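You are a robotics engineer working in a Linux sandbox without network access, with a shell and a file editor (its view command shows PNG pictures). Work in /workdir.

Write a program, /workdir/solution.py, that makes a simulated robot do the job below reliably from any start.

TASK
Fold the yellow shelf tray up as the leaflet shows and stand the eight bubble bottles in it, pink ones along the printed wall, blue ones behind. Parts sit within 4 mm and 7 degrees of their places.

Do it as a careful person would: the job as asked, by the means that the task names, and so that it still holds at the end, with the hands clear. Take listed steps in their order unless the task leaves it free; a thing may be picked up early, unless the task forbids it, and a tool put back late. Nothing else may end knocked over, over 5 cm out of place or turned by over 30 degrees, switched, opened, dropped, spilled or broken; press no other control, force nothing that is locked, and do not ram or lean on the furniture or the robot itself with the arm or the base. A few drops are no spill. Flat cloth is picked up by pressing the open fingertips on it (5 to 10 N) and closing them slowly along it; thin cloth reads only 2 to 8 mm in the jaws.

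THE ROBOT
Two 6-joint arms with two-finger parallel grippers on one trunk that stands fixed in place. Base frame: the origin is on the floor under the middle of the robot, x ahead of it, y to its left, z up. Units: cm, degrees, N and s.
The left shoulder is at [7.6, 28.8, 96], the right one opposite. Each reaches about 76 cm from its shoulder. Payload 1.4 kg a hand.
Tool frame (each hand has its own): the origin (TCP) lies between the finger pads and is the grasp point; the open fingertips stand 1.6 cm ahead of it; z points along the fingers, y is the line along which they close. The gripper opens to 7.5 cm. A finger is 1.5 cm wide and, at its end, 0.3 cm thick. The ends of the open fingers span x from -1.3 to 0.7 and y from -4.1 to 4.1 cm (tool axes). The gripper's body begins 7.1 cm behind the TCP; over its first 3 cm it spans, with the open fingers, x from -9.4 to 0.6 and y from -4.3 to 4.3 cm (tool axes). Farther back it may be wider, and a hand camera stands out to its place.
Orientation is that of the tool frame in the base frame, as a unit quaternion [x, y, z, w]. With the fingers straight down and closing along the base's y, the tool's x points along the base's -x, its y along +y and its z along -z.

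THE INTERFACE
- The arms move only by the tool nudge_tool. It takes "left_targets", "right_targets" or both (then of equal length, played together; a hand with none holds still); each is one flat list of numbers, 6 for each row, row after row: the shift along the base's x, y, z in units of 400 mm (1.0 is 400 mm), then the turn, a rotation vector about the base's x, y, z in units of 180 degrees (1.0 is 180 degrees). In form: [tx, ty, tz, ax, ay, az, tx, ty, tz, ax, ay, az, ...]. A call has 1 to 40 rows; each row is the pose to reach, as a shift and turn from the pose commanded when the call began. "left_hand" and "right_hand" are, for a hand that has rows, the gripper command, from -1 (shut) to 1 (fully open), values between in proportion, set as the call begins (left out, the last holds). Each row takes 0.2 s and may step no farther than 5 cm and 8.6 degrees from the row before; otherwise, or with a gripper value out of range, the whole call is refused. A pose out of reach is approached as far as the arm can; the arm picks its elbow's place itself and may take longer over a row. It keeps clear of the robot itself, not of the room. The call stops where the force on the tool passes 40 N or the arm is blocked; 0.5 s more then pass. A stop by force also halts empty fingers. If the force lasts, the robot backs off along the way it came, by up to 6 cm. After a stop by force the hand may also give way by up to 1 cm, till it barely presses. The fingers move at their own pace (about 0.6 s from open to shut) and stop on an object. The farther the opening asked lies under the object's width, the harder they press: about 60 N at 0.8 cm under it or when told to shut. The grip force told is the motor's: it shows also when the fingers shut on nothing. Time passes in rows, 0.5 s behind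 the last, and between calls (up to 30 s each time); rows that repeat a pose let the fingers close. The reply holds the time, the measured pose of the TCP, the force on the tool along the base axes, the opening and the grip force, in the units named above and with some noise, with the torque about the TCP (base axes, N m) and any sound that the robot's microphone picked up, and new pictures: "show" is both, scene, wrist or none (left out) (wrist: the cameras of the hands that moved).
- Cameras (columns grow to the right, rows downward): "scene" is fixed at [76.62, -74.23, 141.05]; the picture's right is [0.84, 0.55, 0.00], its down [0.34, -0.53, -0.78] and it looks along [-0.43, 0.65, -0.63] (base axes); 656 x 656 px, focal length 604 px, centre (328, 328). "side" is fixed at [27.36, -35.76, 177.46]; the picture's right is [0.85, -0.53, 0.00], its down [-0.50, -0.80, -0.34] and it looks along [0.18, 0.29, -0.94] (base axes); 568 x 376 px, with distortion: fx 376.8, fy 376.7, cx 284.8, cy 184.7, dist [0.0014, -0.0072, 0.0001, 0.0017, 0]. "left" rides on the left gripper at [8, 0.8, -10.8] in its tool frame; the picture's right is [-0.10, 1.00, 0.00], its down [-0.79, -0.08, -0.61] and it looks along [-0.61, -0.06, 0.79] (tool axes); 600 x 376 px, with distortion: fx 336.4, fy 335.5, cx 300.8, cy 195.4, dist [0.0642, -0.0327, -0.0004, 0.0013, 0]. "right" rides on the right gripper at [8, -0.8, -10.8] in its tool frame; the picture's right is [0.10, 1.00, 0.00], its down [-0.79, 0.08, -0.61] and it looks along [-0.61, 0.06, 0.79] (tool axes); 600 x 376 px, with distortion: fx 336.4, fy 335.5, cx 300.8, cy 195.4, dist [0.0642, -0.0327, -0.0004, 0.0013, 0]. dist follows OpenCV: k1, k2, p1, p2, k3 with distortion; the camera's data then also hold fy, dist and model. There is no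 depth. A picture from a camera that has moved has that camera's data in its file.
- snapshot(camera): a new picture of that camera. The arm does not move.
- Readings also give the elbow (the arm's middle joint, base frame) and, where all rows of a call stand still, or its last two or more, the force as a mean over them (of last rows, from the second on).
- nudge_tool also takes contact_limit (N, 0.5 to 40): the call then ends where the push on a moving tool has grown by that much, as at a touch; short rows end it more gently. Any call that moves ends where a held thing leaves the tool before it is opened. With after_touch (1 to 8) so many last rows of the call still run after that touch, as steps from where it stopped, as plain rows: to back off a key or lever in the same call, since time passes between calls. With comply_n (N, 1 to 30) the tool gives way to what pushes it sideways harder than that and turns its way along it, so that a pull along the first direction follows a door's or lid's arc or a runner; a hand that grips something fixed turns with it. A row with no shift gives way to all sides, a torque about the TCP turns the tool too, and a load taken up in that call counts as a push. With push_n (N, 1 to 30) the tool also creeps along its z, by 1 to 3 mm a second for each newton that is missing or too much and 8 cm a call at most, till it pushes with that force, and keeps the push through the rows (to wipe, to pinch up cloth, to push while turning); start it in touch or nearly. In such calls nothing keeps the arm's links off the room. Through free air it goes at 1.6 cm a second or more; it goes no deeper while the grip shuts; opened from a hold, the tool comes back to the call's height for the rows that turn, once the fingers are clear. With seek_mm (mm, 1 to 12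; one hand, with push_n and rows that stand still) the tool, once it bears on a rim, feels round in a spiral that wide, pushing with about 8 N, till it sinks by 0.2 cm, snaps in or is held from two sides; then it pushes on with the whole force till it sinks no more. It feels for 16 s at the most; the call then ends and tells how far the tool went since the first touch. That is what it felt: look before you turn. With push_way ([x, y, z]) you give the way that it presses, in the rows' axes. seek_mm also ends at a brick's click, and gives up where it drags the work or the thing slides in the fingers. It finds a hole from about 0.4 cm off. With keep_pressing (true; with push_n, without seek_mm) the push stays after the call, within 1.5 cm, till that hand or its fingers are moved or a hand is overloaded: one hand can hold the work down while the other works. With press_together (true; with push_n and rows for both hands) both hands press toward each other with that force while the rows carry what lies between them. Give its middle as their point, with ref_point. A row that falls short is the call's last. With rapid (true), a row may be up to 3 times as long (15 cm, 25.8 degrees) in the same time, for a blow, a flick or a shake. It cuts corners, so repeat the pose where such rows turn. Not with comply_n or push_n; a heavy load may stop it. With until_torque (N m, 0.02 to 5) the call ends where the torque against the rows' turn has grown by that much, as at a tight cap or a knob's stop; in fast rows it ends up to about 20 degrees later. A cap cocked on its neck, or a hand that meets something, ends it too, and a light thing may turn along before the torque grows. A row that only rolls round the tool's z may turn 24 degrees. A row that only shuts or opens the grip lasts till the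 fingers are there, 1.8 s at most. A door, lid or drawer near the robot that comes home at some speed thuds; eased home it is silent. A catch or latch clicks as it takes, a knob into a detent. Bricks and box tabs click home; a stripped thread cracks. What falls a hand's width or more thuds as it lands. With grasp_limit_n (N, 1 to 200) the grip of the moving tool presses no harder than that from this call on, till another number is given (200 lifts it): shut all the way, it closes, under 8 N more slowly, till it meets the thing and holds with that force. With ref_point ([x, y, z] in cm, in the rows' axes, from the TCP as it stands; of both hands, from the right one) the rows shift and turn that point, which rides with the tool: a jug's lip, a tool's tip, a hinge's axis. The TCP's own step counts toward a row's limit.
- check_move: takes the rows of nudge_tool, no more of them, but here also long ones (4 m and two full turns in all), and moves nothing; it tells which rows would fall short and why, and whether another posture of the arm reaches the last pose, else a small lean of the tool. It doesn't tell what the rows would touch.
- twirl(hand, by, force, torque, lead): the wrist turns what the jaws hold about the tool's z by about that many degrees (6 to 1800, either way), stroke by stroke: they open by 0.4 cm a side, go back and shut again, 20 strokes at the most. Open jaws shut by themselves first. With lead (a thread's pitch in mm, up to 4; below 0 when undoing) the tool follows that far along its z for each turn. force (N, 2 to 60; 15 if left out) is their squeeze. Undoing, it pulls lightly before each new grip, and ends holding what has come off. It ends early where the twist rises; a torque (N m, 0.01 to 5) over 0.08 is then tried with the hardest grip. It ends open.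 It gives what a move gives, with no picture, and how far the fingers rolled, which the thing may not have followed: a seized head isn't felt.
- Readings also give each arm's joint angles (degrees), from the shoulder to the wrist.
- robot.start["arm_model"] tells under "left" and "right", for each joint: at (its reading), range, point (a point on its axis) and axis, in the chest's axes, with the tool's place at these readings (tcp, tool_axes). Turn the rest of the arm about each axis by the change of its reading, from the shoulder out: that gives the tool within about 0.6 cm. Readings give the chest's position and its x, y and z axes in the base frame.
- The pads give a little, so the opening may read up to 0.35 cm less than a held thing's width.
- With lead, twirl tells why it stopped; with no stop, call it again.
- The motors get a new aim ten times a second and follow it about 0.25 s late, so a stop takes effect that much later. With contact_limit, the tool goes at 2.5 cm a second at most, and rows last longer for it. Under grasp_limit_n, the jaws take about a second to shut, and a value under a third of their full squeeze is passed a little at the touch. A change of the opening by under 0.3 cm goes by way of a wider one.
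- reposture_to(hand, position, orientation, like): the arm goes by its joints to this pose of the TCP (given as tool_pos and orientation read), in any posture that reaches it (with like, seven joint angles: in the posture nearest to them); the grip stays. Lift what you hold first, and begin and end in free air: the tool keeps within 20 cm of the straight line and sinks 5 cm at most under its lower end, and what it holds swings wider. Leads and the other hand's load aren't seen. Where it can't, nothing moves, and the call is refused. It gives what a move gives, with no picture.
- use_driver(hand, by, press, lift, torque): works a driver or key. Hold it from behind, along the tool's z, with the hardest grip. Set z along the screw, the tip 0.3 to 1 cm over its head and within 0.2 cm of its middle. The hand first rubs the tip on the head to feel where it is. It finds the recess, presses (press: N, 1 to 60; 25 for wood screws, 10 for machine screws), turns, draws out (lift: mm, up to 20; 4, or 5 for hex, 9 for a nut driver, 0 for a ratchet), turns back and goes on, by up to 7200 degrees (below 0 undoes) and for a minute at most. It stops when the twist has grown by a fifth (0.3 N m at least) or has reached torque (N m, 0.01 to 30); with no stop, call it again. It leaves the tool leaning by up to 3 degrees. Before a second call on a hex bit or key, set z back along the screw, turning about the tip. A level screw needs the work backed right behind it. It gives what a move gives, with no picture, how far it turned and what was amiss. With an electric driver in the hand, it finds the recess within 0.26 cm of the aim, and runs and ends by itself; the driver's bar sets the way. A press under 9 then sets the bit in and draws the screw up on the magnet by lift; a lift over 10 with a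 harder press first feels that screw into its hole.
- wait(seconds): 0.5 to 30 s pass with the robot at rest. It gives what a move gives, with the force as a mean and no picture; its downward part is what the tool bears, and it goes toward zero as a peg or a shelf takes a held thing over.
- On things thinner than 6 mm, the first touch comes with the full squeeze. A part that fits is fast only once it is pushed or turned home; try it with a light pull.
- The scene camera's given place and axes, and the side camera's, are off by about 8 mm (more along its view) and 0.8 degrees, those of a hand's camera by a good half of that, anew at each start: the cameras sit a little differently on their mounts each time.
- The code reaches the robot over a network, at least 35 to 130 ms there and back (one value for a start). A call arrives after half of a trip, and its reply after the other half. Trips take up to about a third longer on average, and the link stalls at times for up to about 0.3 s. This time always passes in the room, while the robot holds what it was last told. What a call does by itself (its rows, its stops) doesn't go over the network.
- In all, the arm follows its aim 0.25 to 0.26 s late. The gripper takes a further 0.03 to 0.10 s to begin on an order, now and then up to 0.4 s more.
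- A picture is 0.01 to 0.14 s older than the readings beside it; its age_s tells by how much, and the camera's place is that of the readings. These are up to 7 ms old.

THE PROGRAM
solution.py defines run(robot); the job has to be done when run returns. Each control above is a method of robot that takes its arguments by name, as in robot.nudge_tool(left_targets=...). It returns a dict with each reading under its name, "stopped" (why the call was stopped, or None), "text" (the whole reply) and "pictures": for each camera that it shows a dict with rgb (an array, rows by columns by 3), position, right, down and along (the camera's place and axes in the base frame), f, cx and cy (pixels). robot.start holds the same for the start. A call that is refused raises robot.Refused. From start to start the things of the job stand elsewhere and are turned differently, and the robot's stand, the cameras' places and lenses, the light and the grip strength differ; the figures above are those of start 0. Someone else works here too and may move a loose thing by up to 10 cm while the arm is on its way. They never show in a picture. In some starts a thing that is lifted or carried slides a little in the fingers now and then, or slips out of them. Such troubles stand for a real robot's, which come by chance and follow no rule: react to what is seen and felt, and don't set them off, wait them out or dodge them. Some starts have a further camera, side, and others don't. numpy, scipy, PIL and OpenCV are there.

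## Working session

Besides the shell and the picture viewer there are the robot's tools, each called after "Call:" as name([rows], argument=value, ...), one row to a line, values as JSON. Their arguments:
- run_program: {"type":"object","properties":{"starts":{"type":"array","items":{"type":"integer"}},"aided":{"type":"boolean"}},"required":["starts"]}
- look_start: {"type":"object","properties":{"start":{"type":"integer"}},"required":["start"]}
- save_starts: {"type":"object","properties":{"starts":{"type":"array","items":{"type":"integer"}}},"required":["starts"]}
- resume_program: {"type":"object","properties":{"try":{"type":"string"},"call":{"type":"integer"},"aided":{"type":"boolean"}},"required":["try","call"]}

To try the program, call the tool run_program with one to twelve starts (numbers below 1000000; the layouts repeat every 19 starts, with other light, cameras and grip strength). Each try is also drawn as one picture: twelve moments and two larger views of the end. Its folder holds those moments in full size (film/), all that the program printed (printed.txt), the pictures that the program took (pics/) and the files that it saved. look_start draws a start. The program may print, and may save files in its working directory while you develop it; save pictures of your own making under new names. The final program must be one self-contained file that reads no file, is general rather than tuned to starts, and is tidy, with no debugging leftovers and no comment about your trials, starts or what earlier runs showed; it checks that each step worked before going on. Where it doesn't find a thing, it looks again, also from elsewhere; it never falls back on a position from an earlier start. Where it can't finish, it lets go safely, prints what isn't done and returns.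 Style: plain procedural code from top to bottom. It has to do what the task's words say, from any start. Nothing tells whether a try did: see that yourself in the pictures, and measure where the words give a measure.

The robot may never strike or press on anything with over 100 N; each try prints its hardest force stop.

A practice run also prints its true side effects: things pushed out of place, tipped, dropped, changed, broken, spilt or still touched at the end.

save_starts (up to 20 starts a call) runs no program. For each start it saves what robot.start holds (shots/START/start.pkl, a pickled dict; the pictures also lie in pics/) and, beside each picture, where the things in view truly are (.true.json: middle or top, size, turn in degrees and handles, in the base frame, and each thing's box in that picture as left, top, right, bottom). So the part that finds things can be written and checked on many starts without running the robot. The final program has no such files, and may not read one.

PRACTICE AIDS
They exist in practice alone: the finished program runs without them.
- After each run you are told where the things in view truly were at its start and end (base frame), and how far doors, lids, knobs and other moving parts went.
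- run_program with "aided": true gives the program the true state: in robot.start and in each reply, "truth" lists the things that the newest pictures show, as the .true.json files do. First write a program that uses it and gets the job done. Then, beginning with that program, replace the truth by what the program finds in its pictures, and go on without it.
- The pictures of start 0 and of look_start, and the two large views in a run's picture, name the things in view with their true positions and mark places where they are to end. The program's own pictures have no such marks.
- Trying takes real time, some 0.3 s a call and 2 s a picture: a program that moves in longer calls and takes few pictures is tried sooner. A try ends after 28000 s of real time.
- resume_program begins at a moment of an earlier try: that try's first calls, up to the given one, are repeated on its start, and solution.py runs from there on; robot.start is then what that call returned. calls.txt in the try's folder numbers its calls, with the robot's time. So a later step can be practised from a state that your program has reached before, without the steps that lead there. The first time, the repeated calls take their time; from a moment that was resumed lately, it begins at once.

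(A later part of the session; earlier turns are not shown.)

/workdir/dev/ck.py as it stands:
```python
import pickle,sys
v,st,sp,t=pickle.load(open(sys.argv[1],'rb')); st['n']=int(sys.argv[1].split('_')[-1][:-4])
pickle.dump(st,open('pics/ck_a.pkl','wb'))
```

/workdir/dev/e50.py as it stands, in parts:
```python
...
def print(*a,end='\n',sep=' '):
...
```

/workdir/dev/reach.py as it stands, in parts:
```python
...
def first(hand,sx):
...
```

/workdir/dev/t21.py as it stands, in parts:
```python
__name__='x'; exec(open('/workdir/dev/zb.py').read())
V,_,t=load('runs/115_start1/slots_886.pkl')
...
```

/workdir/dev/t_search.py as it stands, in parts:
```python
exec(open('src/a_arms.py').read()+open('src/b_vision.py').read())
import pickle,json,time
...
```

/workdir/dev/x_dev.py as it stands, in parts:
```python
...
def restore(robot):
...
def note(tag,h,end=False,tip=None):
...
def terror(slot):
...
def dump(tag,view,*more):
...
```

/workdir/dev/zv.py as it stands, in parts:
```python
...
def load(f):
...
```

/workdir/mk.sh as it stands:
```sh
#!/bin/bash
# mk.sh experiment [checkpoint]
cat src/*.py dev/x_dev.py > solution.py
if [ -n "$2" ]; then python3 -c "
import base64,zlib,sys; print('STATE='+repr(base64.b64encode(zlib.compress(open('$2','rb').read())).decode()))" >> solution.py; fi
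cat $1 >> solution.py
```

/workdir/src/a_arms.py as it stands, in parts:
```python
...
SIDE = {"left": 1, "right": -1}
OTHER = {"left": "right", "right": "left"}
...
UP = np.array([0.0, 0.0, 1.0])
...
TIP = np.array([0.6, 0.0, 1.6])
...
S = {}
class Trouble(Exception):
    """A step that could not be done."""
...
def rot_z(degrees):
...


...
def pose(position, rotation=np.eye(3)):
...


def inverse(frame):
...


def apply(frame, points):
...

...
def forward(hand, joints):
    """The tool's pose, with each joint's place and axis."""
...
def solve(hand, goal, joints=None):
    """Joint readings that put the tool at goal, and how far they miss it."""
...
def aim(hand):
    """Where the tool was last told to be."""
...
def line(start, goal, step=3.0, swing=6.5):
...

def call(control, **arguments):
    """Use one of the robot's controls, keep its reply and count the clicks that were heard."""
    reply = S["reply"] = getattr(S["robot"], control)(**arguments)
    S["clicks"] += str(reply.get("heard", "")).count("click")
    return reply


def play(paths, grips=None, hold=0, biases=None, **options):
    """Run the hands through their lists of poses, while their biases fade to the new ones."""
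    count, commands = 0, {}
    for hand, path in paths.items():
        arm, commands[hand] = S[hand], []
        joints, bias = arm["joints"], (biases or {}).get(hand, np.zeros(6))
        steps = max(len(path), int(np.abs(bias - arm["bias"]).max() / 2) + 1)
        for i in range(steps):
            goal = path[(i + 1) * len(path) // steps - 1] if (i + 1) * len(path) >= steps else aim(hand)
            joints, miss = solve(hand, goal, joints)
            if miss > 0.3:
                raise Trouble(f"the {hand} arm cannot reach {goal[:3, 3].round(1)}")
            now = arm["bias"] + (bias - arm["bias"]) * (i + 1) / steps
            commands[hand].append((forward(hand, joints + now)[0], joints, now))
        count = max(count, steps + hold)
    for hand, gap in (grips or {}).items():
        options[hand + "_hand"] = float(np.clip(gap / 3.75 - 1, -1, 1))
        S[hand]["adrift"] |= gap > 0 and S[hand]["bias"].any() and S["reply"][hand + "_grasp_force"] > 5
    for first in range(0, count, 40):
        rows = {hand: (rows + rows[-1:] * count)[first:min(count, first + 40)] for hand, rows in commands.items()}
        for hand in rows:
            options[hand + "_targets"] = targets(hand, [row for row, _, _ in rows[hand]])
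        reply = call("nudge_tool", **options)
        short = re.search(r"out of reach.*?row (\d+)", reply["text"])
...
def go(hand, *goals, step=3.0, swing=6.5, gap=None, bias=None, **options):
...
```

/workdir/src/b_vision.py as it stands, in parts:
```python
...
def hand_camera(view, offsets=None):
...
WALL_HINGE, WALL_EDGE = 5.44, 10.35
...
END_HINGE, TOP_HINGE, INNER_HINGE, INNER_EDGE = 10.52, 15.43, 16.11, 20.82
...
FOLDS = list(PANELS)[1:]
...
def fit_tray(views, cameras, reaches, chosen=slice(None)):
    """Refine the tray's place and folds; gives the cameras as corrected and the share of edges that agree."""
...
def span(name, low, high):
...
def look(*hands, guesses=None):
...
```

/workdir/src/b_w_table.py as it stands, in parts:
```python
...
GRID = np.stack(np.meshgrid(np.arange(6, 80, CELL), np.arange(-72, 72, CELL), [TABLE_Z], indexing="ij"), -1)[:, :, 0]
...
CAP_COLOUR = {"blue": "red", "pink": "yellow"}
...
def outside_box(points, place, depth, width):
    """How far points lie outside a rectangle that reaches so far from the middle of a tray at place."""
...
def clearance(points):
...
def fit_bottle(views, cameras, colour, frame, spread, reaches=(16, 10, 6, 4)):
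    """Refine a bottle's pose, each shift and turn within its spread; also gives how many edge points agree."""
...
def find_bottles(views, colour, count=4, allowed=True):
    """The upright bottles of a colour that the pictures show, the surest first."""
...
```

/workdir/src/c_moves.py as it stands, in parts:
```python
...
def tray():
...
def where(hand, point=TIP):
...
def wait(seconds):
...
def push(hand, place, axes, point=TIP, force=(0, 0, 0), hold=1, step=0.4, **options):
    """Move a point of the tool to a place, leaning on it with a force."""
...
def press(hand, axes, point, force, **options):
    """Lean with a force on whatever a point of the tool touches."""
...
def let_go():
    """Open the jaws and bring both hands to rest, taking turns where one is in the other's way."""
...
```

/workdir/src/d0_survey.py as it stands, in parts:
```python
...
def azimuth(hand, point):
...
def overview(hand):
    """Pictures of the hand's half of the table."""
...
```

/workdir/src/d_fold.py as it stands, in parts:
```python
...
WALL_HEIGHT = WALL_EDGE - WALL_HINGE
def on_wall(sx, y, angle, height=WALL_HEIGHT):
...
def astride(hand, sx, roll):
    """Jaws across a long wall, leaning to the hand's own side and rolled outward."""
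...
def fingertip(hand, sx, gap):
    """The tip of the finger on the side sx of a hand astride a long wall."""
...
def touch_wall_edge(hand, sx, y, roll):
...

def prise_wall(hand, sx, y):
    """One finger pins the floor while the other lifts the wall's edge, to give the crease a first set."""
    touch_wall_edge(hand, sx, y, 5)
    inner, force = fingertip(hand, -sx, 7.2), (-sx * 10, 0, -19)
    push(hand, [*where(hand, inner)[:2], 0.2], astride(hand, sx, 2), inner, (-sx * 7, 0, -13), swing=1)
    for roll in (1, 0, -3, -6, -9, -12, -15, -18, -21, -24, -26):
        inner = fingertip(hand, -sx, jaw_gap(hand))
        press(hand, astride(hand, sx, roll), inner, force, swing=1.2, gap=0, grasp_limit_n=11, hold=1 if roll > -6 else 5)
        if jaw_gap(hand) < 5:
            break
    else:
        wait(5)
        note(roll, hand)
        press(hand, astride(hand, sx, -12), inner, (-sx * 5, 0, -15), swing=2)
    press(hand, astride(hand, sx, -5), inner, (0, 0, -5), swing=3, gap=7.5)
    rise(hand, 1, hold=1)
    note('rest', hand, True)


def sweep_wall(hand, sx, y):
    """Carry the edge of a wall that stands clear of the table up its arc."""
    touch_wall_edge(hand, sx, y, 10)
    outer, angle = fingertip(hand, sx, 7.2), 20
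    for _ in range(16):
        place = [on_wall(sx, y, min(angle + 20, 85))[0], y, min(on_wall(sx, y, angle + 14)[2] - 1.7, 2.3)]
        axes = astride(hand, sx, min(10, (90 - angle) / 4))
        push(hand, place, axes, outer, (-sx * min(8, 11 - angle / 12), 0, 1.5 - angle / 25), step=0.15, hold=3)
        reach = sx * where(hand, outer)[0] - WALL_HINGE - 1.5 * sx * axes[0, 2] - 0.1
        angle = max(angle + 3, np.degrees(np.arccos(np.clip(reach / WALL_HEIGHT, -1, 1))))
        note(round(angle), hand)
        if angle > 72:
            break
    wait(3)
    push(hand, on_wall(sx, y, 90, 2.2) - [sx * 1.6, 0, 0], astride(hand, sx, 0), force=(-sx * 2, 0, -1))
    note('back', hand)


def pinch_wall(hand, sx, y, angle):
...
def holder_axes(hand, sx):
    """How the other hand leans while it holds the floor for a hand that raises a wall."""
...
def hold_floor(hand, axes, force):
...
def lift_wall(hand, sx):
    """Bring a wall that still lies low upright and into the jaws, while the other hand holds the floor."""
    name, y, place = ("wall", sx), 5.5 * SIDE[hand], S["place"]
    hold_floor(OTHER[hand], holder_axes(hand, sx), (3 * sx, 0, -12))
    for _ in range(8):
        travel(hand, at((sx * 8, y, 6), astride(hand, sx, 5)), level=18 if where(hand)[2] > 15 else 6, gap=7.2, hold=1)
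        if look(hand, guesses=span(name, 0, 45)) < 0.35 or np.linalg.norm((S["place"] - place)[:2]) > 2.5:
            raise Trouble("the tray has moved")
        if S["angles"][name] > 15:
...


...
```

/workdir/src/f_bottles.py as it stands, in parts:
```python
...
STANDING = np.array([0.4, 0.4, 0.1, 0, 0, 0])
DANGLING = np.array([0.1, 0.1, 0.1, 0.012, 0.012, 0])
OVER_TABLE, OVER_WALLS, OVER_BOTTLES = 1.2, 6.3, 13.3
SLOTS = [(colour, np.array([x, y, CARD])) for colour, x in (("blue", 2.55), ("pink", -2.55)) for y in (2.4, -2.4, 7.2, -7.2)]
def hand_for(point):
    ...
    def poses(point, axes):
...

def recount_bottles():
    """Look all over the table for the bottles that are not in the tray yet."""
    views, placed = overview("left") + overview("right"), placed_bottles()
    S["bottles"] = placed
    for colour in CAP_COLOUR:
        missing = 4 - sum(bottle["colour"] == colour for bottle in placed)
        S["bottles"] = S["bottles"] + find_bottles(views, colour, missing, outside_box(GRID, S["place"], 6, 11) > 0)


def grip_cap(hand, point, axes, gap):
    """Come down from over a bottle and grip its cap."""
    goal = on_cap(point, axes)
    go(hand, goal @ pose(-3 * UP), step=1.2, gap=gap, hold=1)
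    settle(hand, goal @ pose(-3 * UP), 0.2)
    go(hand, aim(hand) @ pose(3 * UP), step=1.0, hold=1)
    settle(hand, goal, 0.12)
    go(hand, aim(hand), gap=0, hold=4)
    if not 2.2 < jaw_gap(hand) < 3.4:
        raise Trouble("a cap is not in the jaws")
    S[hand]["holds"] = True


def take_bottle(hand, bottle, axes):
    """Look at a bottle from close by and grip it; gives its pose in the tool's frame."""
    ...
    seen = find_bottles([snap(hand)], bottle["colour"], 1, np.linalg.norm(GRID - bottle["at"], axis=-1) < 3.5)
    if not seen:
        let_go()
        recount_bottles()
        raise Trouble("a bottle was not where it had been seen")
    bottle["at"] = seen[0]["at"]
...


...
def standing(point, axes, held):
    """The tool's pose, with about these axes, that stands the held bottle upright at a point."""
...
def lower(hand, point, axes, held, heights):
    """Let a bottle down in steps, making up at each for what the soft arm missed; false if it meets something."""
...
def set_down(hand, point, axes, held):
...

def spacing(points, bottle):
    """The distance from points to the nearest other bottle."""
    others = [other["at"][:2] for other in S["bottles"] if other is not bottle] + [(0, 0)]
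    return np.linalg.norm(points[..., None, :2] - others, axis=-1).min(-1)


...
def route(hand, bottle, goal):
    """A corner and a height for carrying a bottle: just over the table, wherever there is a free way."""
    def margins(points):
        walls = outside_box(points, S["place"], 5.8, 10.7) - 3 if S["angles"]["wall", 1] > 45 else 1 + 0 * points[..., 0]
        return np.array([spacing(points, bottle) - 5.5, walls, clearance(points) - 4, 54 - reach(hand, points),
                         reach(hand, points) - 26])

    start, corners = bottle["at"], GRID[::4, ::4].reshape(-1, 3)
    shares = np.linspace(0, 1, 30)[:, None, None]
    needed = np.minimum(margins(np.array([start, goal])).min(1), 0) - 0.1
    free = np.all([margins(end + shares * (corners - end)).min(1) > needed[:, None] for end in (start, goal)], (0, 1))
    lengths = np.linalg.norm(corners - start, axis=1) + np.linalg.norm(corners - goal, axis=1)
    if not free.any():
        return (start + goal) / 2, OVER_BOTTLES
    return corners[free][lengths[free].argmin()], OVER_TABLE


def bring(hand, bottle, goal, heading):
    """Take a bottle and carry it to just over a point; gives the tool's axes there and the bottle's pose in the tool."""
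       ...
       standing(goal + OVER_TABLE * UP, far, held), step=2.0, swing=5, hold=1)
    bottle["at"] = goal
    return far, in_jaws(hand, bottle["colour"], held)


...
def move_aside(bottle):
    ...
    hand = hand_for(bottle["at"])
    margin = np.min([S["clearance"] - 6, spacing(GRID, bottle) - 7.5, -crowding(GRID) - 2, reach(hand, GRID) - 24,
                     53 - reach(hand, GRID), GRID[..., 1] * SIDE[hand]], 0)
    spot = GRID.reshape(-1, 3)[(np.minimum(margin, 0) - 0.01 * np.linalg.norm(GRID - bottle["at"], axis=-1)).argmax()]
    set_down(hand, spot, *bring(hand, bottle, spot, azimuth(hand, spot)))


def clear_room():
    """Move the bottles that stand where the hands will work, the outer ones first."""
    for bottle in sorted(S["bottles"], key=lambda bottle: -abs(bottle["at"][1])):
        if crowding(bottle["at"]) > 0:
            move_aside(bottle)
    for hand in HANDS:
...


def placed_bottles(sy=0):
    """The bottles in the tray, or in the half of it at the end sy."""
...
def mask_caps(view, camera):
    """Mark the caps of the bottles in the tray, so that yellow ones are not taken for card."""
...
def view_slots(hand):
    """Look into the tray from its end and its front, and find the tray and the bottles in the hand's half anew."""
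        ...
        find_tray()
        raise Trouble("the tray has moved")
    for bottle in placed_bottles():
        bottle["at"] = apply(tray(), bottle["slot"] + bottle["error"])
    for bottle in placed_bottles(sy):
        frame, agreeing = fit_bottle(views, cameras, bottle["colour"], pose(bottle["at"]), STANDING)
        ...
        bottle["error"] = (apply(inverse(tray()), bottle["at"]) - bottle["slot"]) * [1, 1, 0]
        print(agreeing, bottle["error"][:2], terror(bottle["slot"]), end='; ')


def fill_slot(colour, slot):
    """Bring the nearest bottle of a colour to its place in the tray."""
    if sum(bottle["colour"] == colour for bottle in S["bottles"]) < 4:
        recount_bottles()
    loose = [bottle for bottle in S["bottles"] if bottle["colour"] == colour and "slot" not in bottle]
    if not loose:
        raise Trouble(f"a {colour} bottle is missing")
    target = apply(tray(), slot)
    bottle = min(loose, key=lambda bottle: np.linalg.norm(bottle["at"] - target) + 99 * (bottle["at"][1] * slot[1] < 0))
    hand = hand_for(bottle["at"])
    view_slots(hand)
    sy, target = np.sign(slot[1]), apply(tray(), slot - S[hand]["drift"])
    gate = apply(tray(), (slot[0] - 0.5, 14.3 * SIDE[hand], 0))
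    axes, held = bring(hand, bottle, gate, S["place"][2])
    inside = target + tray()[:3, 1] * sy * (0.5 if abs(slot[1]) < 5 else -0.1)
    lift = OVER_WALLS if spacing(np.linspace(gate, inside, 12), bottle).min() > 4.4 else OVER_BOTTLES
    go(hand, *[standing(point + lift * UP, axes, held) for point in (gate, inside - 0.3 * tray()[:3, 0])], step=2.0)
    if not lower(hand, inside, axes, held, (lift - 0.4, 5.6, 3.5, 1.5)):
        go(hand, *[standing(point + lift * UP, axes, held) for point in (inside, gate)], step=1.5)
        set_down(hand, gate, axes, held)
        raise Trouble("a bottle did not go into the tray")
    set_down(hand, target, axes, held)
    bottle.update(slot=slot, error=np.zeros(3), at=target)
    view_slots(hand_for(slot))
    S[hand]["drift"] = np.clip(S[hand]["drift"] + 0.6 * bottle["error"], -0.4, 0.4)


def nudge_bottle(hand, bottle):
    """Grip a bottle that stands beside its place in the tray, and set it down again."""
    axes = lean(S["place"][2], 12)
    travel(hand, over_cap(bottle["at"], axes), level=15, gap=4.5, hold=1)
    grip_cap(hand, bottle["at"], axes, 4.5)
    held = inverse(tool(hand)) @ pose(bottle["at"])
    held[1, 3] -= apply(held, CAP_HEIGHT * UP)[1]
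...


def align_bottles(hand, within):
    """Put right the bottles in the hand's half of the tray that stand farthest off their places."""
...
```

```bash
cd /workdir; cat > dev/ws3.py <<'E'
__name__='x'; exec(open('/workdir/dev/zb.py').read())
def measure(V,use,useb=None):
    for reaches in (24, 14, 8), (14, 8, 4, 3):
        S["angles"] = {name: 87.7 if name[0] in ("wall", "top") else 89.7 for name in FOLDS}
        W=[V[i] for i in use]
        cams, share = fit_tray(W, [hand_camera(v) for v in W], reaches)
        for v,c in zip(W,cams): mask_caps(v,c)
    out={}
    sy=SIDE[V[0]['hand']]
    for b in placed_bottles(sy):
        k=[i for i in range(len(W)) if useb is None or use[i] in useb]
        fr,n=fit_bottle([W[i] for i in k],[cams[i] for i in k],b['colour'],pose(apply(tray(),b['slot']+b['error'])),STANDING)
        e=terror(b['slot'])
        if len(e): out[b['slot'][0],abs(b['slot'][1])]=((apply(inverse(tray()),fr[:3,3])-b['slot'])[:2]-e)*[1,sy]
    return out
files=[]
for d in sys.argv[1:]:
    F=sorted(glob.glob(d+'/slots_*.pkl'),key=lambda f:int(f.split('_')[-1][:-4])); files+=F[3::4]
for use,useb in (((0,1),None),((0,1),(0,)),((0,1),(1,)),((0,),None),((1,),None)):
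    R={}
    for f in files:
        V,_,t=load(f); S['reply']={'truth':t}
        for k,e in measure(V,use,useb).items(): R.setdefault(k,[]).append(e)
    print(use,useb,*[f'{k} {np.mean(v,0)} ±{np.std(v,0)}'.replace('np.float64','') for k,v in R.items()])
E
time python3 dev/ws3.py runs/122_start?
```

```text
(0, 1) None ((2.55), (2.4)) [0.03 0.19] ±[0.06 0.06] ((2.55), (7.2)) [0.02 0.16] ±[0.05 0.06] ((-2.55), (2.4)) [0.06 0.14] ±[0.05 0.06] ((-2.55), (7.2)) [0.07 0.16] ±[0.06 0.07]
(0, 1) (0,) ((2.55), (2.4)) [0.03 0.23] ±[0.07 0.1 ] ((2.55), (7.2)) [0.03 0.15] ±[0.06 0.08] ((-2.55), (2.4)) [0.02 0.15] ±[0.07 0.06] ((-2.55), (7.2)) [0.07 0.13] ±[0.06 0.06]
(0, 1) (1,) ((2.55), (2.4)) [0.03 0.18] ±[0.09 0.07] ((2.55), (7.2)) [-0.02  0.17] ±[0.09 0.07] ((-2.55), (2.4)) [0.12 0.12] ±[0.12 0.07] ((-2.55), (7.2)) [0.1  0.16] ±[0.13 0.07]
(0,) None ((2.55), (2.4)) [0.02 0.26] ±[0.06 0.09] ((2.55), (7.2)) [0.03 0.17] ±[0.05 0.09] ((-2.55), (2.4)) [0.04 0.19] ±[0.05 0.05] ((-2.55), (7.2)) [0.08 0.17] ±[0.04 0.06]
(1,) None ((2.55), (2.4)) [0.08 0.12] ±[0.1  0.07] ((2.55), (7.2)) [0.06 0.1 ] ±[0.15 0.07] ((-2.55), (2.4)) [0.21 0.06] ±[0.14 0.07] ((-2.55), (7.2)) [0.3  0.08] ±[0.21 0.07]
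real	1m41.397s
user	1m36.812s
sys	0m0.310s
```

```bash
cd /workdir; for s in 2 3; do grep -B2 "STOP" runs/122_start$s/log.txt | cut -c1-800 | tail -3; done; cat > dev/t21.py <<'E'
__name__='x'; exec(open('/workdir/dev/zb.py').read())
F=sorted(glob.glob('runs/122_start2/slots_*.pkl'),key=lambda f:int(f.split('_')[-1][:-4]))
V,_,t=load(F[10])
for b in S['bottles']: print(b['colour'],b['at'],'slot' in b,clearance(b['at'][None]))
b=min(S['bottles'],key=lambda b:np.linalg.norm(b['at'][:2]-[25,-34]))
gate=apply(tray(),(2.05,-14.3,0)); print(route('right',b,gate))
P=np.linspace(b['at'],gate,12); print(clearance(P),spacing(P,b),outside_box(P,S['place'],5.8,10.7))
E
python3 dev/t21.py
```

```text
 look183 0.98 [35.94  9.68 -9.59] [-1.26 -0.02  0.41] fw=17/18.9
 [touch  g7.25/2 F-8,-5,9 H3,0,13 [-11.25  -5.89   0.39]] [touch  g7.24/2 F-5,-1,4 H2,-1,12 [-9.96 -6.03  0.41]] [34 T=([37.4, 9.8, 74.1], -99.0, 0) fw=23.5 low=1.1 g7.29/5 F-10,-3,0 H4,1,14] [51 T=([37.8, 9.9, 74.1], -97.0, 0) fw=33.9 g7.29/5 F-8,-3,-1 H4,1,15] [61 T=([38.1, 9.9, 74.1], -96.0, 0) fw=40.5 g7.29/4 F-11,-5,3 H5,2,15] [64 T=([38.1, 9.9, 74.1], -95.0, 0) fw=42.7 g7.3/5 F-12,-6,5 H4,3,15] [67  g7.3/5 F-12,-5,4 H5,3,16] [70  g7.3/5 F-13,-4,4 H5,1,16] [73 fw=44.6 g7.3/5 F-13,-4,3 H4,2,16] [back T=([38.2, 9.9, 74.1], -95.0, 0) fw=41.2 g7.23/1 F-4,-2,-1 H3,2,17]
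  STOP call 197 stopped in row 4 (left hand): the force on the tool passed its limit at 40 N (the readings are from after the stop); the commanded pose is now the measured one
 look155 0.96 [48.32 -2.95 10.92] [-0.28 -0.75 -0.08] fw=17/18.1
 [touch T=([48.5, -2.2, 74.1], -79.0, 0) g7.23/3 F-6,3,7 H3,0,11 [-11.28   6.     0.14]] [touch T=([48.6, -2.2, 74.1], -79.0, 0) g7.25/2 F-6,-1,1 H4,1,12 [-9.95  6.09  0.2 ]] [43 T=([49.1, -2.4, 74.1], -81.0, 0) fw=29.6 row=1.0 g7.26/4 F-9,4,1 H4,-1,12] [60 T=([49.4, -2.4, 74.1], -82.0, 0) fw=41.6 g7.26/4 F-10,4,2 H5,-1,13] [65 T=([49.5, -2.4, 74.1], -83.0, 0) fw=45.0 g7.28/4 F-11,4,3 H5,-2,12] [72 T=([49.9, -2.5, 74.1], -84.0, 0) g7.26/4 F-10,4,4 H4,-1,12] [back fw=39.2 g7.22/1 F-4,3,-0 H4,-1,14] [pinch T=([50.1, -2.5, 74.1], -85.0, 0) fw=82.8 g0.29/58 F-2,14,27 H2,-1,14 [-4.33  5.4   3.4 ]]
  STOP call 168 stopped in row 3 (left hand): the force on the tool passed its limit at 40 N (the readings are from after the stop); the commanded pose is now the measured one
blue [44.05  3.98 74.25] True [11.35]
blue [43.99 -0.98 74.3 ] True [10.81]
blue [ 25.16 -34.05  74.  ] False [3.37]
blue [43.97  8.69 74.29] True [12.09]
pink [50.5 36.5 74. ] False [10.3]
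pink [ 50.5 -35.   74. ] False [17.24]
pink [42.25 40.03 74.  ] False [19.24]
pink [ 35.5 -35.   74. ] False [6.18]
(array([ 34.19, -23.4 ,  74.  ]), 13.3)
[ 3.37  1.61  0.99  2.12  3.93  6.23  8.66 11.14 13.64 15.72 13.46 11.25] [10.38  9.16  8.55  8.66  9.48 10.85 12.58 14.55 16.68 16.15 13.91 11.79] [25.07 23.12 21.17 19.22 17.26 15.31 13.36 11.41  9.46  7.5   5.55  3.6 ]
```

```bash
cd /workdir; cat > dev/t22.py <<'E'
import pickle,sys,cv2,numpy as np
ims=[]
for d in sys.argv[1:]:
    st=pickle.load(open(d+'/ck_survey.pkl','rb')); c=st['clearance']
    im=cv2.cvtColor(np.clip((c>0)*120+c*8,0,255).astype('u1'),cv2.COLOR_GRAY2BGR); im=cv2.resize(im,None,fx=2,fy=2,interpolation=0)
    for b in st['bottles']: cv2.circle(im,(int((b['at'][1]+72)*4),int((b['at'][0]-6)*4)),8,(255,0,0) if b['colour']=='blue' else (200,0,255),-1)
    ims.append(im[::-1,::-1])
while len(ims)%2: ims.append(ims[0]*0)
cv2.imwrite('pics/a.png',np.vstack([np.hstack(ims[i:i+2]) for i in range(0,len(ims),2)]))
E
python3 dev/t22.py runs/122_start?
```

```text
(no output)
```

View /workdir/pics/a.png

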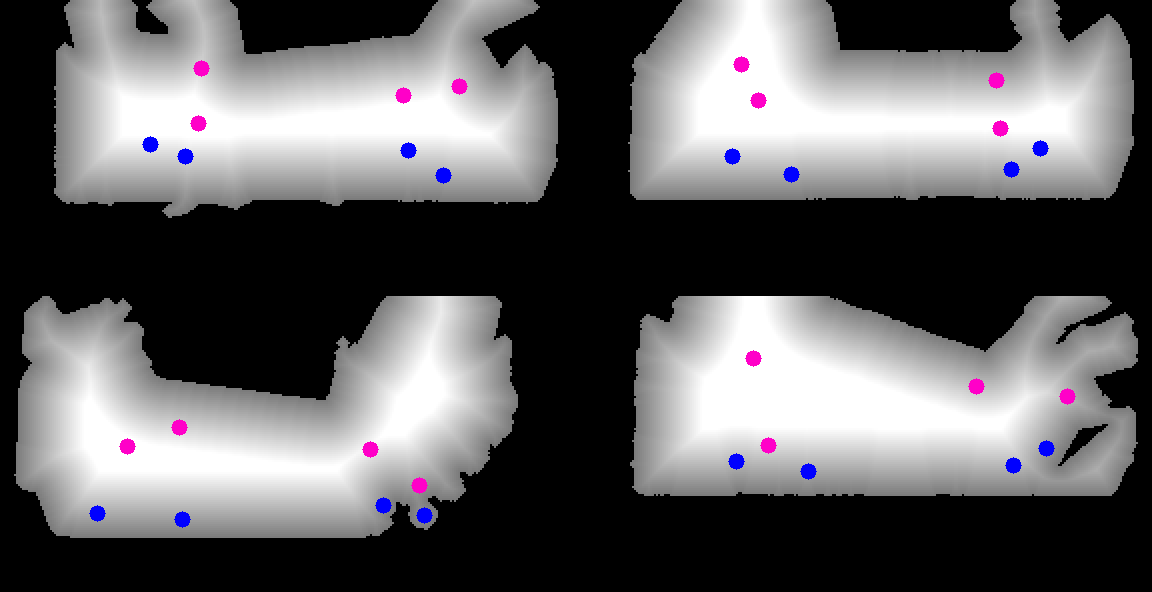

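```bash
cd /workdir; python3 - <<'E'
p='src/f_bottles.py'; s=open(p).read()
s=s.replace('''        return np.array([spacing(points, bottle) - 5.5, walls, clearance(points) - 4, 54 - reach(hand, points),
                         reach(hand, points) - 26])
''','''        return np.array([spacing(points, bottle) - 5.5, walls, clearance(points) - 0.8, 54 - reach(hand, points),
                         reach(hand, points) - 26])
''')
s=s.replace('''    shares = np.linspace(0, 1, 30)[:, None, None]
    needed = np.minimum(margins(np.array([start, goal])).min(1), 0) - 0.1
    free = np.all([margins(end + shares * (corners - end)).min(1) > needed[:, None] for end in (start, goal)], (0, 1))
    lengths = np.linalg.norm(corners - start, axis=1) + np.linalg.norm(corners - goal, axis=1)
    if not free.any():
        return (start + goal) / 2, OVER_BOTTLES
    return corners[free][lengths[free].argmin()], OVER_TABLE
''','''    ways = np.concatenate([np.linspace(end + 0 * corners, corners, 30) for end in (start, goal)])
    needed = np.minimum(margins(np.array([start, goal])).min(1), 0) - 0.1
    free = (margins(ways).min(1) > needed[:, None]).all(0)
    costs = sum(np.linalg.norm(corners - end, axis=1) for end in (start, goal)) - 8 * np.minimum(clearance(ways).min(0), 4)
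    if not free.any():
        return (start + goal) / 2, OVER_BOTTLES
    return corners[free][costs[free].argmin()], OVER_TABLE
''')
s=s.replace('''        raise Trouble("the tray has moved")
    for bottle in placed_bottles():
''','''        raise Trouble("the tray has moved")
    S["place"] = S["place"] + rot_z(S["place"][2]) @ (OUTLINE_BIAS * [1, sy, 0])
    for bottle in placed_bottles():
''')
s=s.replace('''OVER_TABLE, OVER_WALLS''','''OUTLINE_BIAS = np.array([0.04, 0.16, 0])
OVER_TABLE, OVER_WALLS''',1)
open(p,'w').write(s)
E
python3 dev/t21.py | tail -2 | head -1
cat > dev/e56.py <<'E'
def sweep_wall(hand, sx, y):
    touch_wall_edge(hand, sx, y, 10)
    outer, angle = fingertip(hand, sx, 7.2), 20
    for _ in range(16):
        place = [on_wall(sx, y, min(angle + 20, 85))[0], y, min(on_wall(sx, y, angle + 14)[2] - 1.4, 3.0)]
        axes = astride(hand, sx, min(10, (90 - angle) / 4))
        push(hand, place, axes, outer, (-sx * min(7, 9 - angle / 14), 0, 3 - angle / 30), step=0.3, hold=3)
        reach = sx * where(hand, outer)[0] - WALL_HINGE - 1.5 * sx * axes[0, 2] - 0.1
        angle = max(angle + 3, np.degrees(np.arccos(np.clip(reach / WALL_HEIGHT, -1, 1))))
        note(round(angle), hand, tip=outer)
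        if angle > 76:
            break
    wait(3)
    push(hand, on_wall(sx, y, 90, 2.2) - [sx * 1.6, 0, 0], astride(hand, sx, 0), force=(-sx * 2, 0, -1))
    note('back', hand)
@guard
def run(robot):
    restore(robot)
    hand=S['wall hand']; sx=-1 if abs(S['angles']['wall',-1])<60 and (S['first wall']==-1 or S['angles']['wall',1]>60) else 1
    look(hand,guesses=span(('wall',sx),0,45))
    press(OTHER[hand],holder_axes(hand,sx),TIP,(3*sx,0,-17))
    sweep_wall(hand,sx,5.5*SIDE[hand]); pinch_wall(hand, sx, 5.5*SIDE[hand], 90)
E
python3 dev/ck.py runs/122_start2/v_183.pkl; ./mk.sh dev/e56.py pics/ck_a.pkl
```

```text
(array([ 30., -32.,  74.]), 1.2)
```

Call:
resume_program(try="122_start2", call=182, aided=true)

```text
start 2: the program ran to its end; ended at 277 s after 16 calls; force stops 0; side effects: shelf tray is still touched; shelf tray front is still touched; picture: runs/123_start2/film.png
truly, at the start (base frame, cm): yellow shelf tray middle [36.9, 9.8, 74.1], turned -101.0 degrees; small bubble bottle middle [25.3, 26.2, 79.9], turned 12.0 degrees; small bubble bottle middle [28.5, -23.7, 79.9], turned 19.0 degrees; small bubble bottle middle [26.9, 47.7, 79.9], turned 22.0 degrees; small bubble bottle middle [26.2, -33.7, 79.9], turned 56.0 degrees; small bubble bottle middle [42.7, -20.7, 79.9], turned -128.0 degrees; small bubble bottle middle [48.4, 27.0, 79.9], turned -2.0 degrees; small bubble bottle middle [33.6, -32.7, 79.9], turned -72.0 degrees; small bubble bottle middle [43.5, 39.9, 79.9], turned 129.0 degrees; yellow shelf tray left front ear middle [31.7, 23.6, 74.1], turned to -0.0 degrees (shut 90.0, open 0.0); yellow shelf tray left outer wall middle [39.4, 22.5, 74.1], turned to 0.0 degrees (shut 90.0, open 0.0);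 yellow shelf tray left wall top middle [39.9, 25.3, 74.1], turned to -0.0 degrees (shut 90.0, open 0.0); yellow shelf tray left inner wall middle [40.4, 28.0, 74.1], turned to -0.0 degrees (shut 90.0, open 0.0); yellow shelf tray front wall middle [29.1, 11.3, 74.1], turned to -0.0 degrees (shut 90.0, open 0.0); yellow shelf tray left back ear middle [46.9, 20.6, 74.1], turned to 0.0 degrees (shut 90.0, open 0.0); yellow shelf tray back wall middle [44.7, 8.3, 74.1], turned to -0.0 degrees (shut 90.0, open 0.0)
truly, at the end (base frame, cm): yellow shelf tray middle [37.3, 9.8, 74.1], turned -99.0 degrees; small bubble bottle middle [30.9, 40.6, 79.9], turned 47.0 degrees; small bubble bottle middle [44.6, -34.9, 79.9], turned 1.0 degrees; small bubble bottle middle [26.9, 47.7, 79.9], turned 22.0 degrees; small bubble bottle middle [26.2, -33.7, 79.9], turned 56.0 degrees; small bubble bottle middle [52.4, -34.9, 79.9], turned -146.0 degrees; small bubble bottle middle [52.1, 36.5, 79.9], turned 11.0 degrees; small bubble bottle middle [37.1, -34.9, 79.9], turned -72.0 degrees; small bubble bottle middle [43.5, 39.9, 79.9], turned 129.0 degrees; yellow shelf tray front wall middle [31.9, 10.7, 76.6], turned to 88.3 degrees (shut 90.0, open 0.0); yellow shelf tray right front ear middle [29.9, -1.7, 76.5], turned to 0.1 degrees (shut 90.0, open 0.0); yellow shelf tray back wall middle [45.1, 8.5, 74.2], turned to 0.1 degrees (shut 90.0, open 0.0); yellow shelf tray right outer wall middle [35.2, -3.1, 74.2], turned to 0.1 degrees (shut 90.0, open 0.0); yellow shelf tray left outer wall middle [39.4, 22.6, 74.2], turned to 0.0 degrees (shut 90.0, open 0.0); yellow shelf tray right wall top middle [34.8, -5.8, 74.2], turned to -0.0 degrees (shut 90.0, open 0.0); yellow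 shelf tray left front ear middle [33.9, 23.0, 76.5], turned to 0.1 degrees (shut 90.0, open 0.0)
truly, parts that move: yellow shelf tray left front ear turns from 90 (shut) to 0 (open) degrees: -0 at the start, -0 to 0.1 on the way, 0.1 at the end; yellow shelf tray left outer wall turns from 90 (shut) to 0 (open) degrees: 0 at the start, 0 to 0.1 on the way, 0 at the end; yellow shelf tray left wall top turns from 90 (shut) to 0 (open) degrees: -0 at the start, -0 to -0 on the way, -0 at the end; yellow shelf tray left inner wall turns from 90 (shut) to 0 (open) degrees: -0 at the start, -0 to -0 on the way, -0 at the end; yellow shelf tray front wall turns from 90 (shut) to 0 (open) degrees: -0 at the start, -0 to 88.3 on the way, 88.3 at the end; yellow shelf tray left back ear turns from 90 (shut) to 0 (open) degrees: 0 at the start, 0 to 0 on the way, 0 at the end; yellow shelf tray back wall turns from 90 (shut) to 0 (open) degrees: -0 at the start, -0 to 0.1 on the way, 0.1 at the end; yellow shelf tray right inner wall turns from 90 (shut) to 0 (open) degrees: -0 at the start, -0 to -0 on the way, -0 at the end

 look184 0.98 [35.98  9.71 -9.55] [-1.22  0.01  0.45] fw=15/18.9
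 [touch T=([37.2, 9.7, 74.1], -100.0, 0) fw=18.9 g7.26/2 F-8,-1,9 H2,-0,18 [-11.34  -6.04   0.4 ]] [touch  g7.25/2 F-5,1,1 H3,-1,18 [-10.03  -6.19   0.4 ]] [29 fw=26.2 g7.29/5 F-9,-3,1 H3,-0,17 [-9.6  -6.29  0.96]] [39 T=([37.3, 9.8, 74.1], -99.0, 0) fw=34.6 g7.29/5 F-10,-4,-1 H3,1,17 [-9.15 -6.31  1.61]] [47 fw=42.3 g7.29/4 F-9,-4,2 H3,-0,17 [-8.66 -6.33  2.11]] [53 fw=48.5 g7.29/4 F-9,-4,1 H3,-0,17 [-8.27 -6.3   2.46]] [59 fw=54.7 g7.28/4 F-10,-4,4 H3,-1,16 [-7.88 -6.25  2.69]] [76 fw=72.8 g7.25/3 F-6,-4,2 H3,0,18 [-6.59 -5.94  3.  ]] [86 fw=83.7 g7.24/2 F-6,-4,2 H2,0,17 [-5.78 -5.69  3.02]] [back fw=67.5 g7.22/1 F-3,-2,1 H2,1,17] [pinch fw=88.3 g0.21/50 F0,2,4 H3,-1,18 [-5.41 -5.34  2.2 ]]
```

```bash
cd /workdir; python3 - <<'E'
p='src/a_arms.py'; s=open(p).read()
a=s.index('def call(control'); b=s.index('    for hand, gap in (grips or {}).items():')
s=s[:a]+'''def call(control, **arguments):
    """Use one of the robot's controls, keep its reply and count the clicks that were heard."""
    try:
        reply = S["reply"] = getattr(S["robot"], control)(**arguments)
    except S["robot"].Refused as refusal:
        raise Trouble(f"the robot refused a move: {refusal}") from refusal
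    S["clicks"] += str(reply.get("heard", "")).count("click")
    return reply


def rows_for(hand, path, bias):
    """The command, the joints and the bias of each row along a path, while the bias fades to a new one."""
    arm = S[hand]
    rows = [(arm["command"], arm["joints"], arm["bias"])]
    steps = max(len(path), int(np.abs(bias - arm["bias"]).max() / 2) + 1)
    for step in range(1, steps + 1):
        goal = [aim(hand), *path][step * len(path) // steps]
        joints, miss = solve(hand, goal, rows[-1][1])
        if miss > 0.3:
            raise Trouble(f"the {hand} arm cannot reach {goal[:3, 3].round(1)}")
        now = arm["bias"] + (bias - arm["bias"]) * step / steps
        rows += [(command, joints, now) for command in line(rows[-1][0], forward(hand, joints + now)[0], 4.9, 8.5)]
    return rows[1:]


def play(paths, grips=None, hold=0, biases=None, **options):
    """Run the hands through their lists of poses. A stop leaves both arms' commands at their measured poses."""
    commands = {hand: rows_for(hand, path, (biases or {}).get(hand, np.zeros(6))) for hand, path in paths.items()}
    count = max(map(len, commands.values())) + hold
'''+s[b:]
open(p,'w').write(s)

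p='src/d_fold.py'; s=open(p).read()
a=s.index('        place = [on_wall(sx, y, min(angle + 20'); b=s.index('        reach = sx * where')
s=s[:a]+'''        place = [on_wall(sx, y, min(angle + 20, 85))[0], y, min(on_wall(sx, y, angle + 14)[2] - 1.4, 3.0)]
        axes = astride(hand, sx, min(10, (90 - angle) / 4))
        push(hand, place, axes, outer, (-sx * min(7, 9 - angle / 14), 0, 3 - angle / 30), step=0.3, hold=3)
'''+s[b:]
s=s.replace("        if angle > 72:","        if angle > 76:")
s=s.replace('''        prise_wall(hand, sx, y)
    sweep_wall''','''        prise_wall(hand, sx, y)
    press(OTHER[hand], axes, TIP, (3 * sx, 0, -17))
    sweep_wall''')
s=s.replace('''    name, y, place = ("wall", sx), 5.5 * SIDE[hand], S["place"]
    hold_floor(OTHER[hand], holder_axes(hand, sx), (3 * sx, 0, -12))''','''    name, y, place, axes = ("wall", sx), 5.5 * SIDE[hand], S["place"], holder_axes(hand, sx)
    hold_floor(OTHER[hand], axes, (3 * sx, 0, -12))''')
open(p,'w').write(s)

p='src/f_bottles.py'; s=open(p).read()
a=s.index('def recount_bottles'); b=s.index('def grip_cap')
s=s[:a]+'''def recount_bottles():
    """Look all over the table for the bottles that are not in their places yet."""
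    let_go()
    views, placed = overview("left") + overview("right"), placed_bottles()
    dump('recount', views)
    S["bottles"], free = placed, spacing(GRID, placed) > 3.5
    for colour in CAP_COLOUR:
        missing = 4 - sum(bottle["colour"] == colour for bottle in placed)
        S["bottles"] = S["bottles"] + find_bottles(views, colour, missing, free)
    print('\\nrecount', [(bottle["colour"], bottle["at"][:2]) for bottle in S["bottles"] if "slot" not in bottle])


def others(bottle):
    return [other for other in S["bottles"] if other is not bottle]


def forget(bottle):
    """Strike a bottle off the list for as long as its place is not sure."""
    S["bottles"] = others(bottle)


'''+s[b:]
s=s.replace('''    if not seen:
        let_go()
        recount_bottles()
        raise''','''    forget(bottle)
    if not seen:
        raise''')
s=s.replace('''def spacing(points, bottle):
    """The distance from points to the nearest other bottle."""
    others = [other["at"][:2] for other in S["bottles"] if other is not bottle] + [(0, 0)]
    return np.linalg.norm(points[..., None, :2] - others, axis=-1).min(-1)
''','''def spacing(points, bottles):
    """The distance from points to the nearest of some bottles."""
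    places = [bottle["at"][:2] for bottle in bottles] + [(0, 0)]
    return np.linalg.norm(points[..., None, :2] - places, axis=-1).min(-1)
''')
s=s.replace("spacing(points, bottle) - 5.5","spacing(points, others(bottle)) - 5.5").replace("spacing(GRID, bottle) - 7.5","spacing(GRID, others(bottle)) - 7.5").replace("12), bottle).min()",'12), S["bottles"]).min()')
s=s.replace('''    bottle["at"] = goal
    return far''','''    return far''')
s=s.replace('''    set_down(hand, spot, *bring(hand, bottle, spot, azimuth(hand, spot)))
''','''    set_down(hand, spot, *bring(hand, bottle, spot, azimuth(hand, spot)))
    S["bottles"].append(dict(bottle, at=spot))
''')
s=s.replace('''    """Move the bottles that stand where the hands will work, the outer ones first."""
''','''    """Move the bottles that stand where the hands will work, the outer ones first."""
    if len(S["bottles"]) < len(SLOTS):
        recount_bottles()
''')
s=s.replace('''        print(agreeing, bottle["error"][:2], terror(bottle["slot"]), end='; ')
''','''        print(agreeing, bottle["error"][:2], terror(bottle["slot"]), end='; ')
        if agreeing < 22:
            forget(bottle)
    return views
''')
a=s.index('def fill_slot'); b=s.index('def nudge_bottle')
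s=s[:a]+'''def fill_slot(colour, slot):
    """Bring the nearest bottle of a colour to its place in the tray."""
    if len(S["bottles"]) < len(SLOTS):
        recount_bottles()
    loose = [bottle for bottle in S["bottles"] if bottle["colour"] == colour and "slot" not in bottle]
    if not loose:
        raise Trouble(f"a {colour} bottle is missing")
    target = apply(tray(), slot)
    bottle = min(loose, key=lambda bottle: np.linalg.norm(bottle["at"] - target) + 99 * (bottle["at"][1] * slot[1] < 0))
    if outside_box(bottle["at"], S["place"], WALL_HINGE, END_HINGE) < 0:
        bottle.update(slot=slot, error=(apply(inverse(tray()), bottle["at"]) - slot) * [1, 1, 0])
        view_slots(hand_for(slot))
        return
    hand = hand_for(bottle["at"])
    view_slots(hand)
    sy, target = np.sign(slot[1]), apply(tray(), slot - S[hand]["drift"])
    gate = apply(tray(), (slot[0] - 0.5, 14.3 * SIDE[hand], 0))
    axes, held = bring(hand, bottle, gate, S["place"][2])
    inside = target + tray()[:3, 1] * sy * (0.5 if abs(slot[1]) < 5 else -0.1)
    lift = OVER_WALLS if spacing(np.linspace(gate, inside, 12), S["bottles"]).min() > 4.4 else OVER_BOTTLES
    go(hand, *[standing(point + lift * UP, axes, held) for point in (gate, inside - 0.3 * tray()[:3, 0])], step=2.0)
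    if not lower(hand, inside, axes, held, (lift - 0.4, 5.6, 3.5, 1.5)):
        go(hand, *[standing(point + lift * UP, axes, held) for point in (inside, gate)], step=1.5)
        set_down(hand, gate, axes, held)
        raise Trouble("a bottle did not go into the tray")
    set_down(hand, target, axes, held)
    bottle.update(slot=slot, error=np.zeros(3), at=target)
    S["bottles"].append(bottle)
    view_slots(hand_for(slot))
    S[hand]["drift"] = np.clip(S[hand]["drift"] + 0.6 * bottle["error"], -0.4, 0.4)


'''+s[b:]
a=s.index('def align_bottles')
s=s[:a]+'''def empty_slots():
    return [(colour, slot) for colour, slot in SLOTS if all(bottle["slot"] is not slot for bottle in placed_bottles())]


def align_bottles(hand, within):
    """Put right the bottles in the hand's half of the tray that stand farthest off their places."""
    for _ in range(4):
        worst = max(placed_bottles(SIDE[hand]), key=lambda bottle: np.linalg.norm(bottle["error"]), default=None)
        if worst is None or np.linalg.norm(worst["error"]) < within:
            return
        nudge_bottle(hand, worst)
        view_slots(hand)
'''
open(p,'w').write(s)
E
sed -n '/^def nudge_bottle/,$p' src/f_bottles.py | head -14
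```

```text
def nudge_bottle(hand, bottle):
    """Grip a bottle that stands beside its place in the tray, and set it down again."""
    axes = lean(S["place"][2], 12)
    travel(hand, over_cap(bottle["at"], axes), level=15, gap=4.5, hold=1)
    grip_cap(hand, bottle["at"], axes, 4.5)
    held = inverse(tool(hand)) @ pose(bottle["at"])
    held[1, 3] -= apply(held, CAP_HEIGHT * UP)[1]
    print('\n nudge', bottle['slot'][:2], end='')
    rise(hand, 1.0)
    set_down(hand, apply(tray(), bottle["slot"]), axes, held)
    bottle["error"] = np.zeros(3)


def empty_slots():
```

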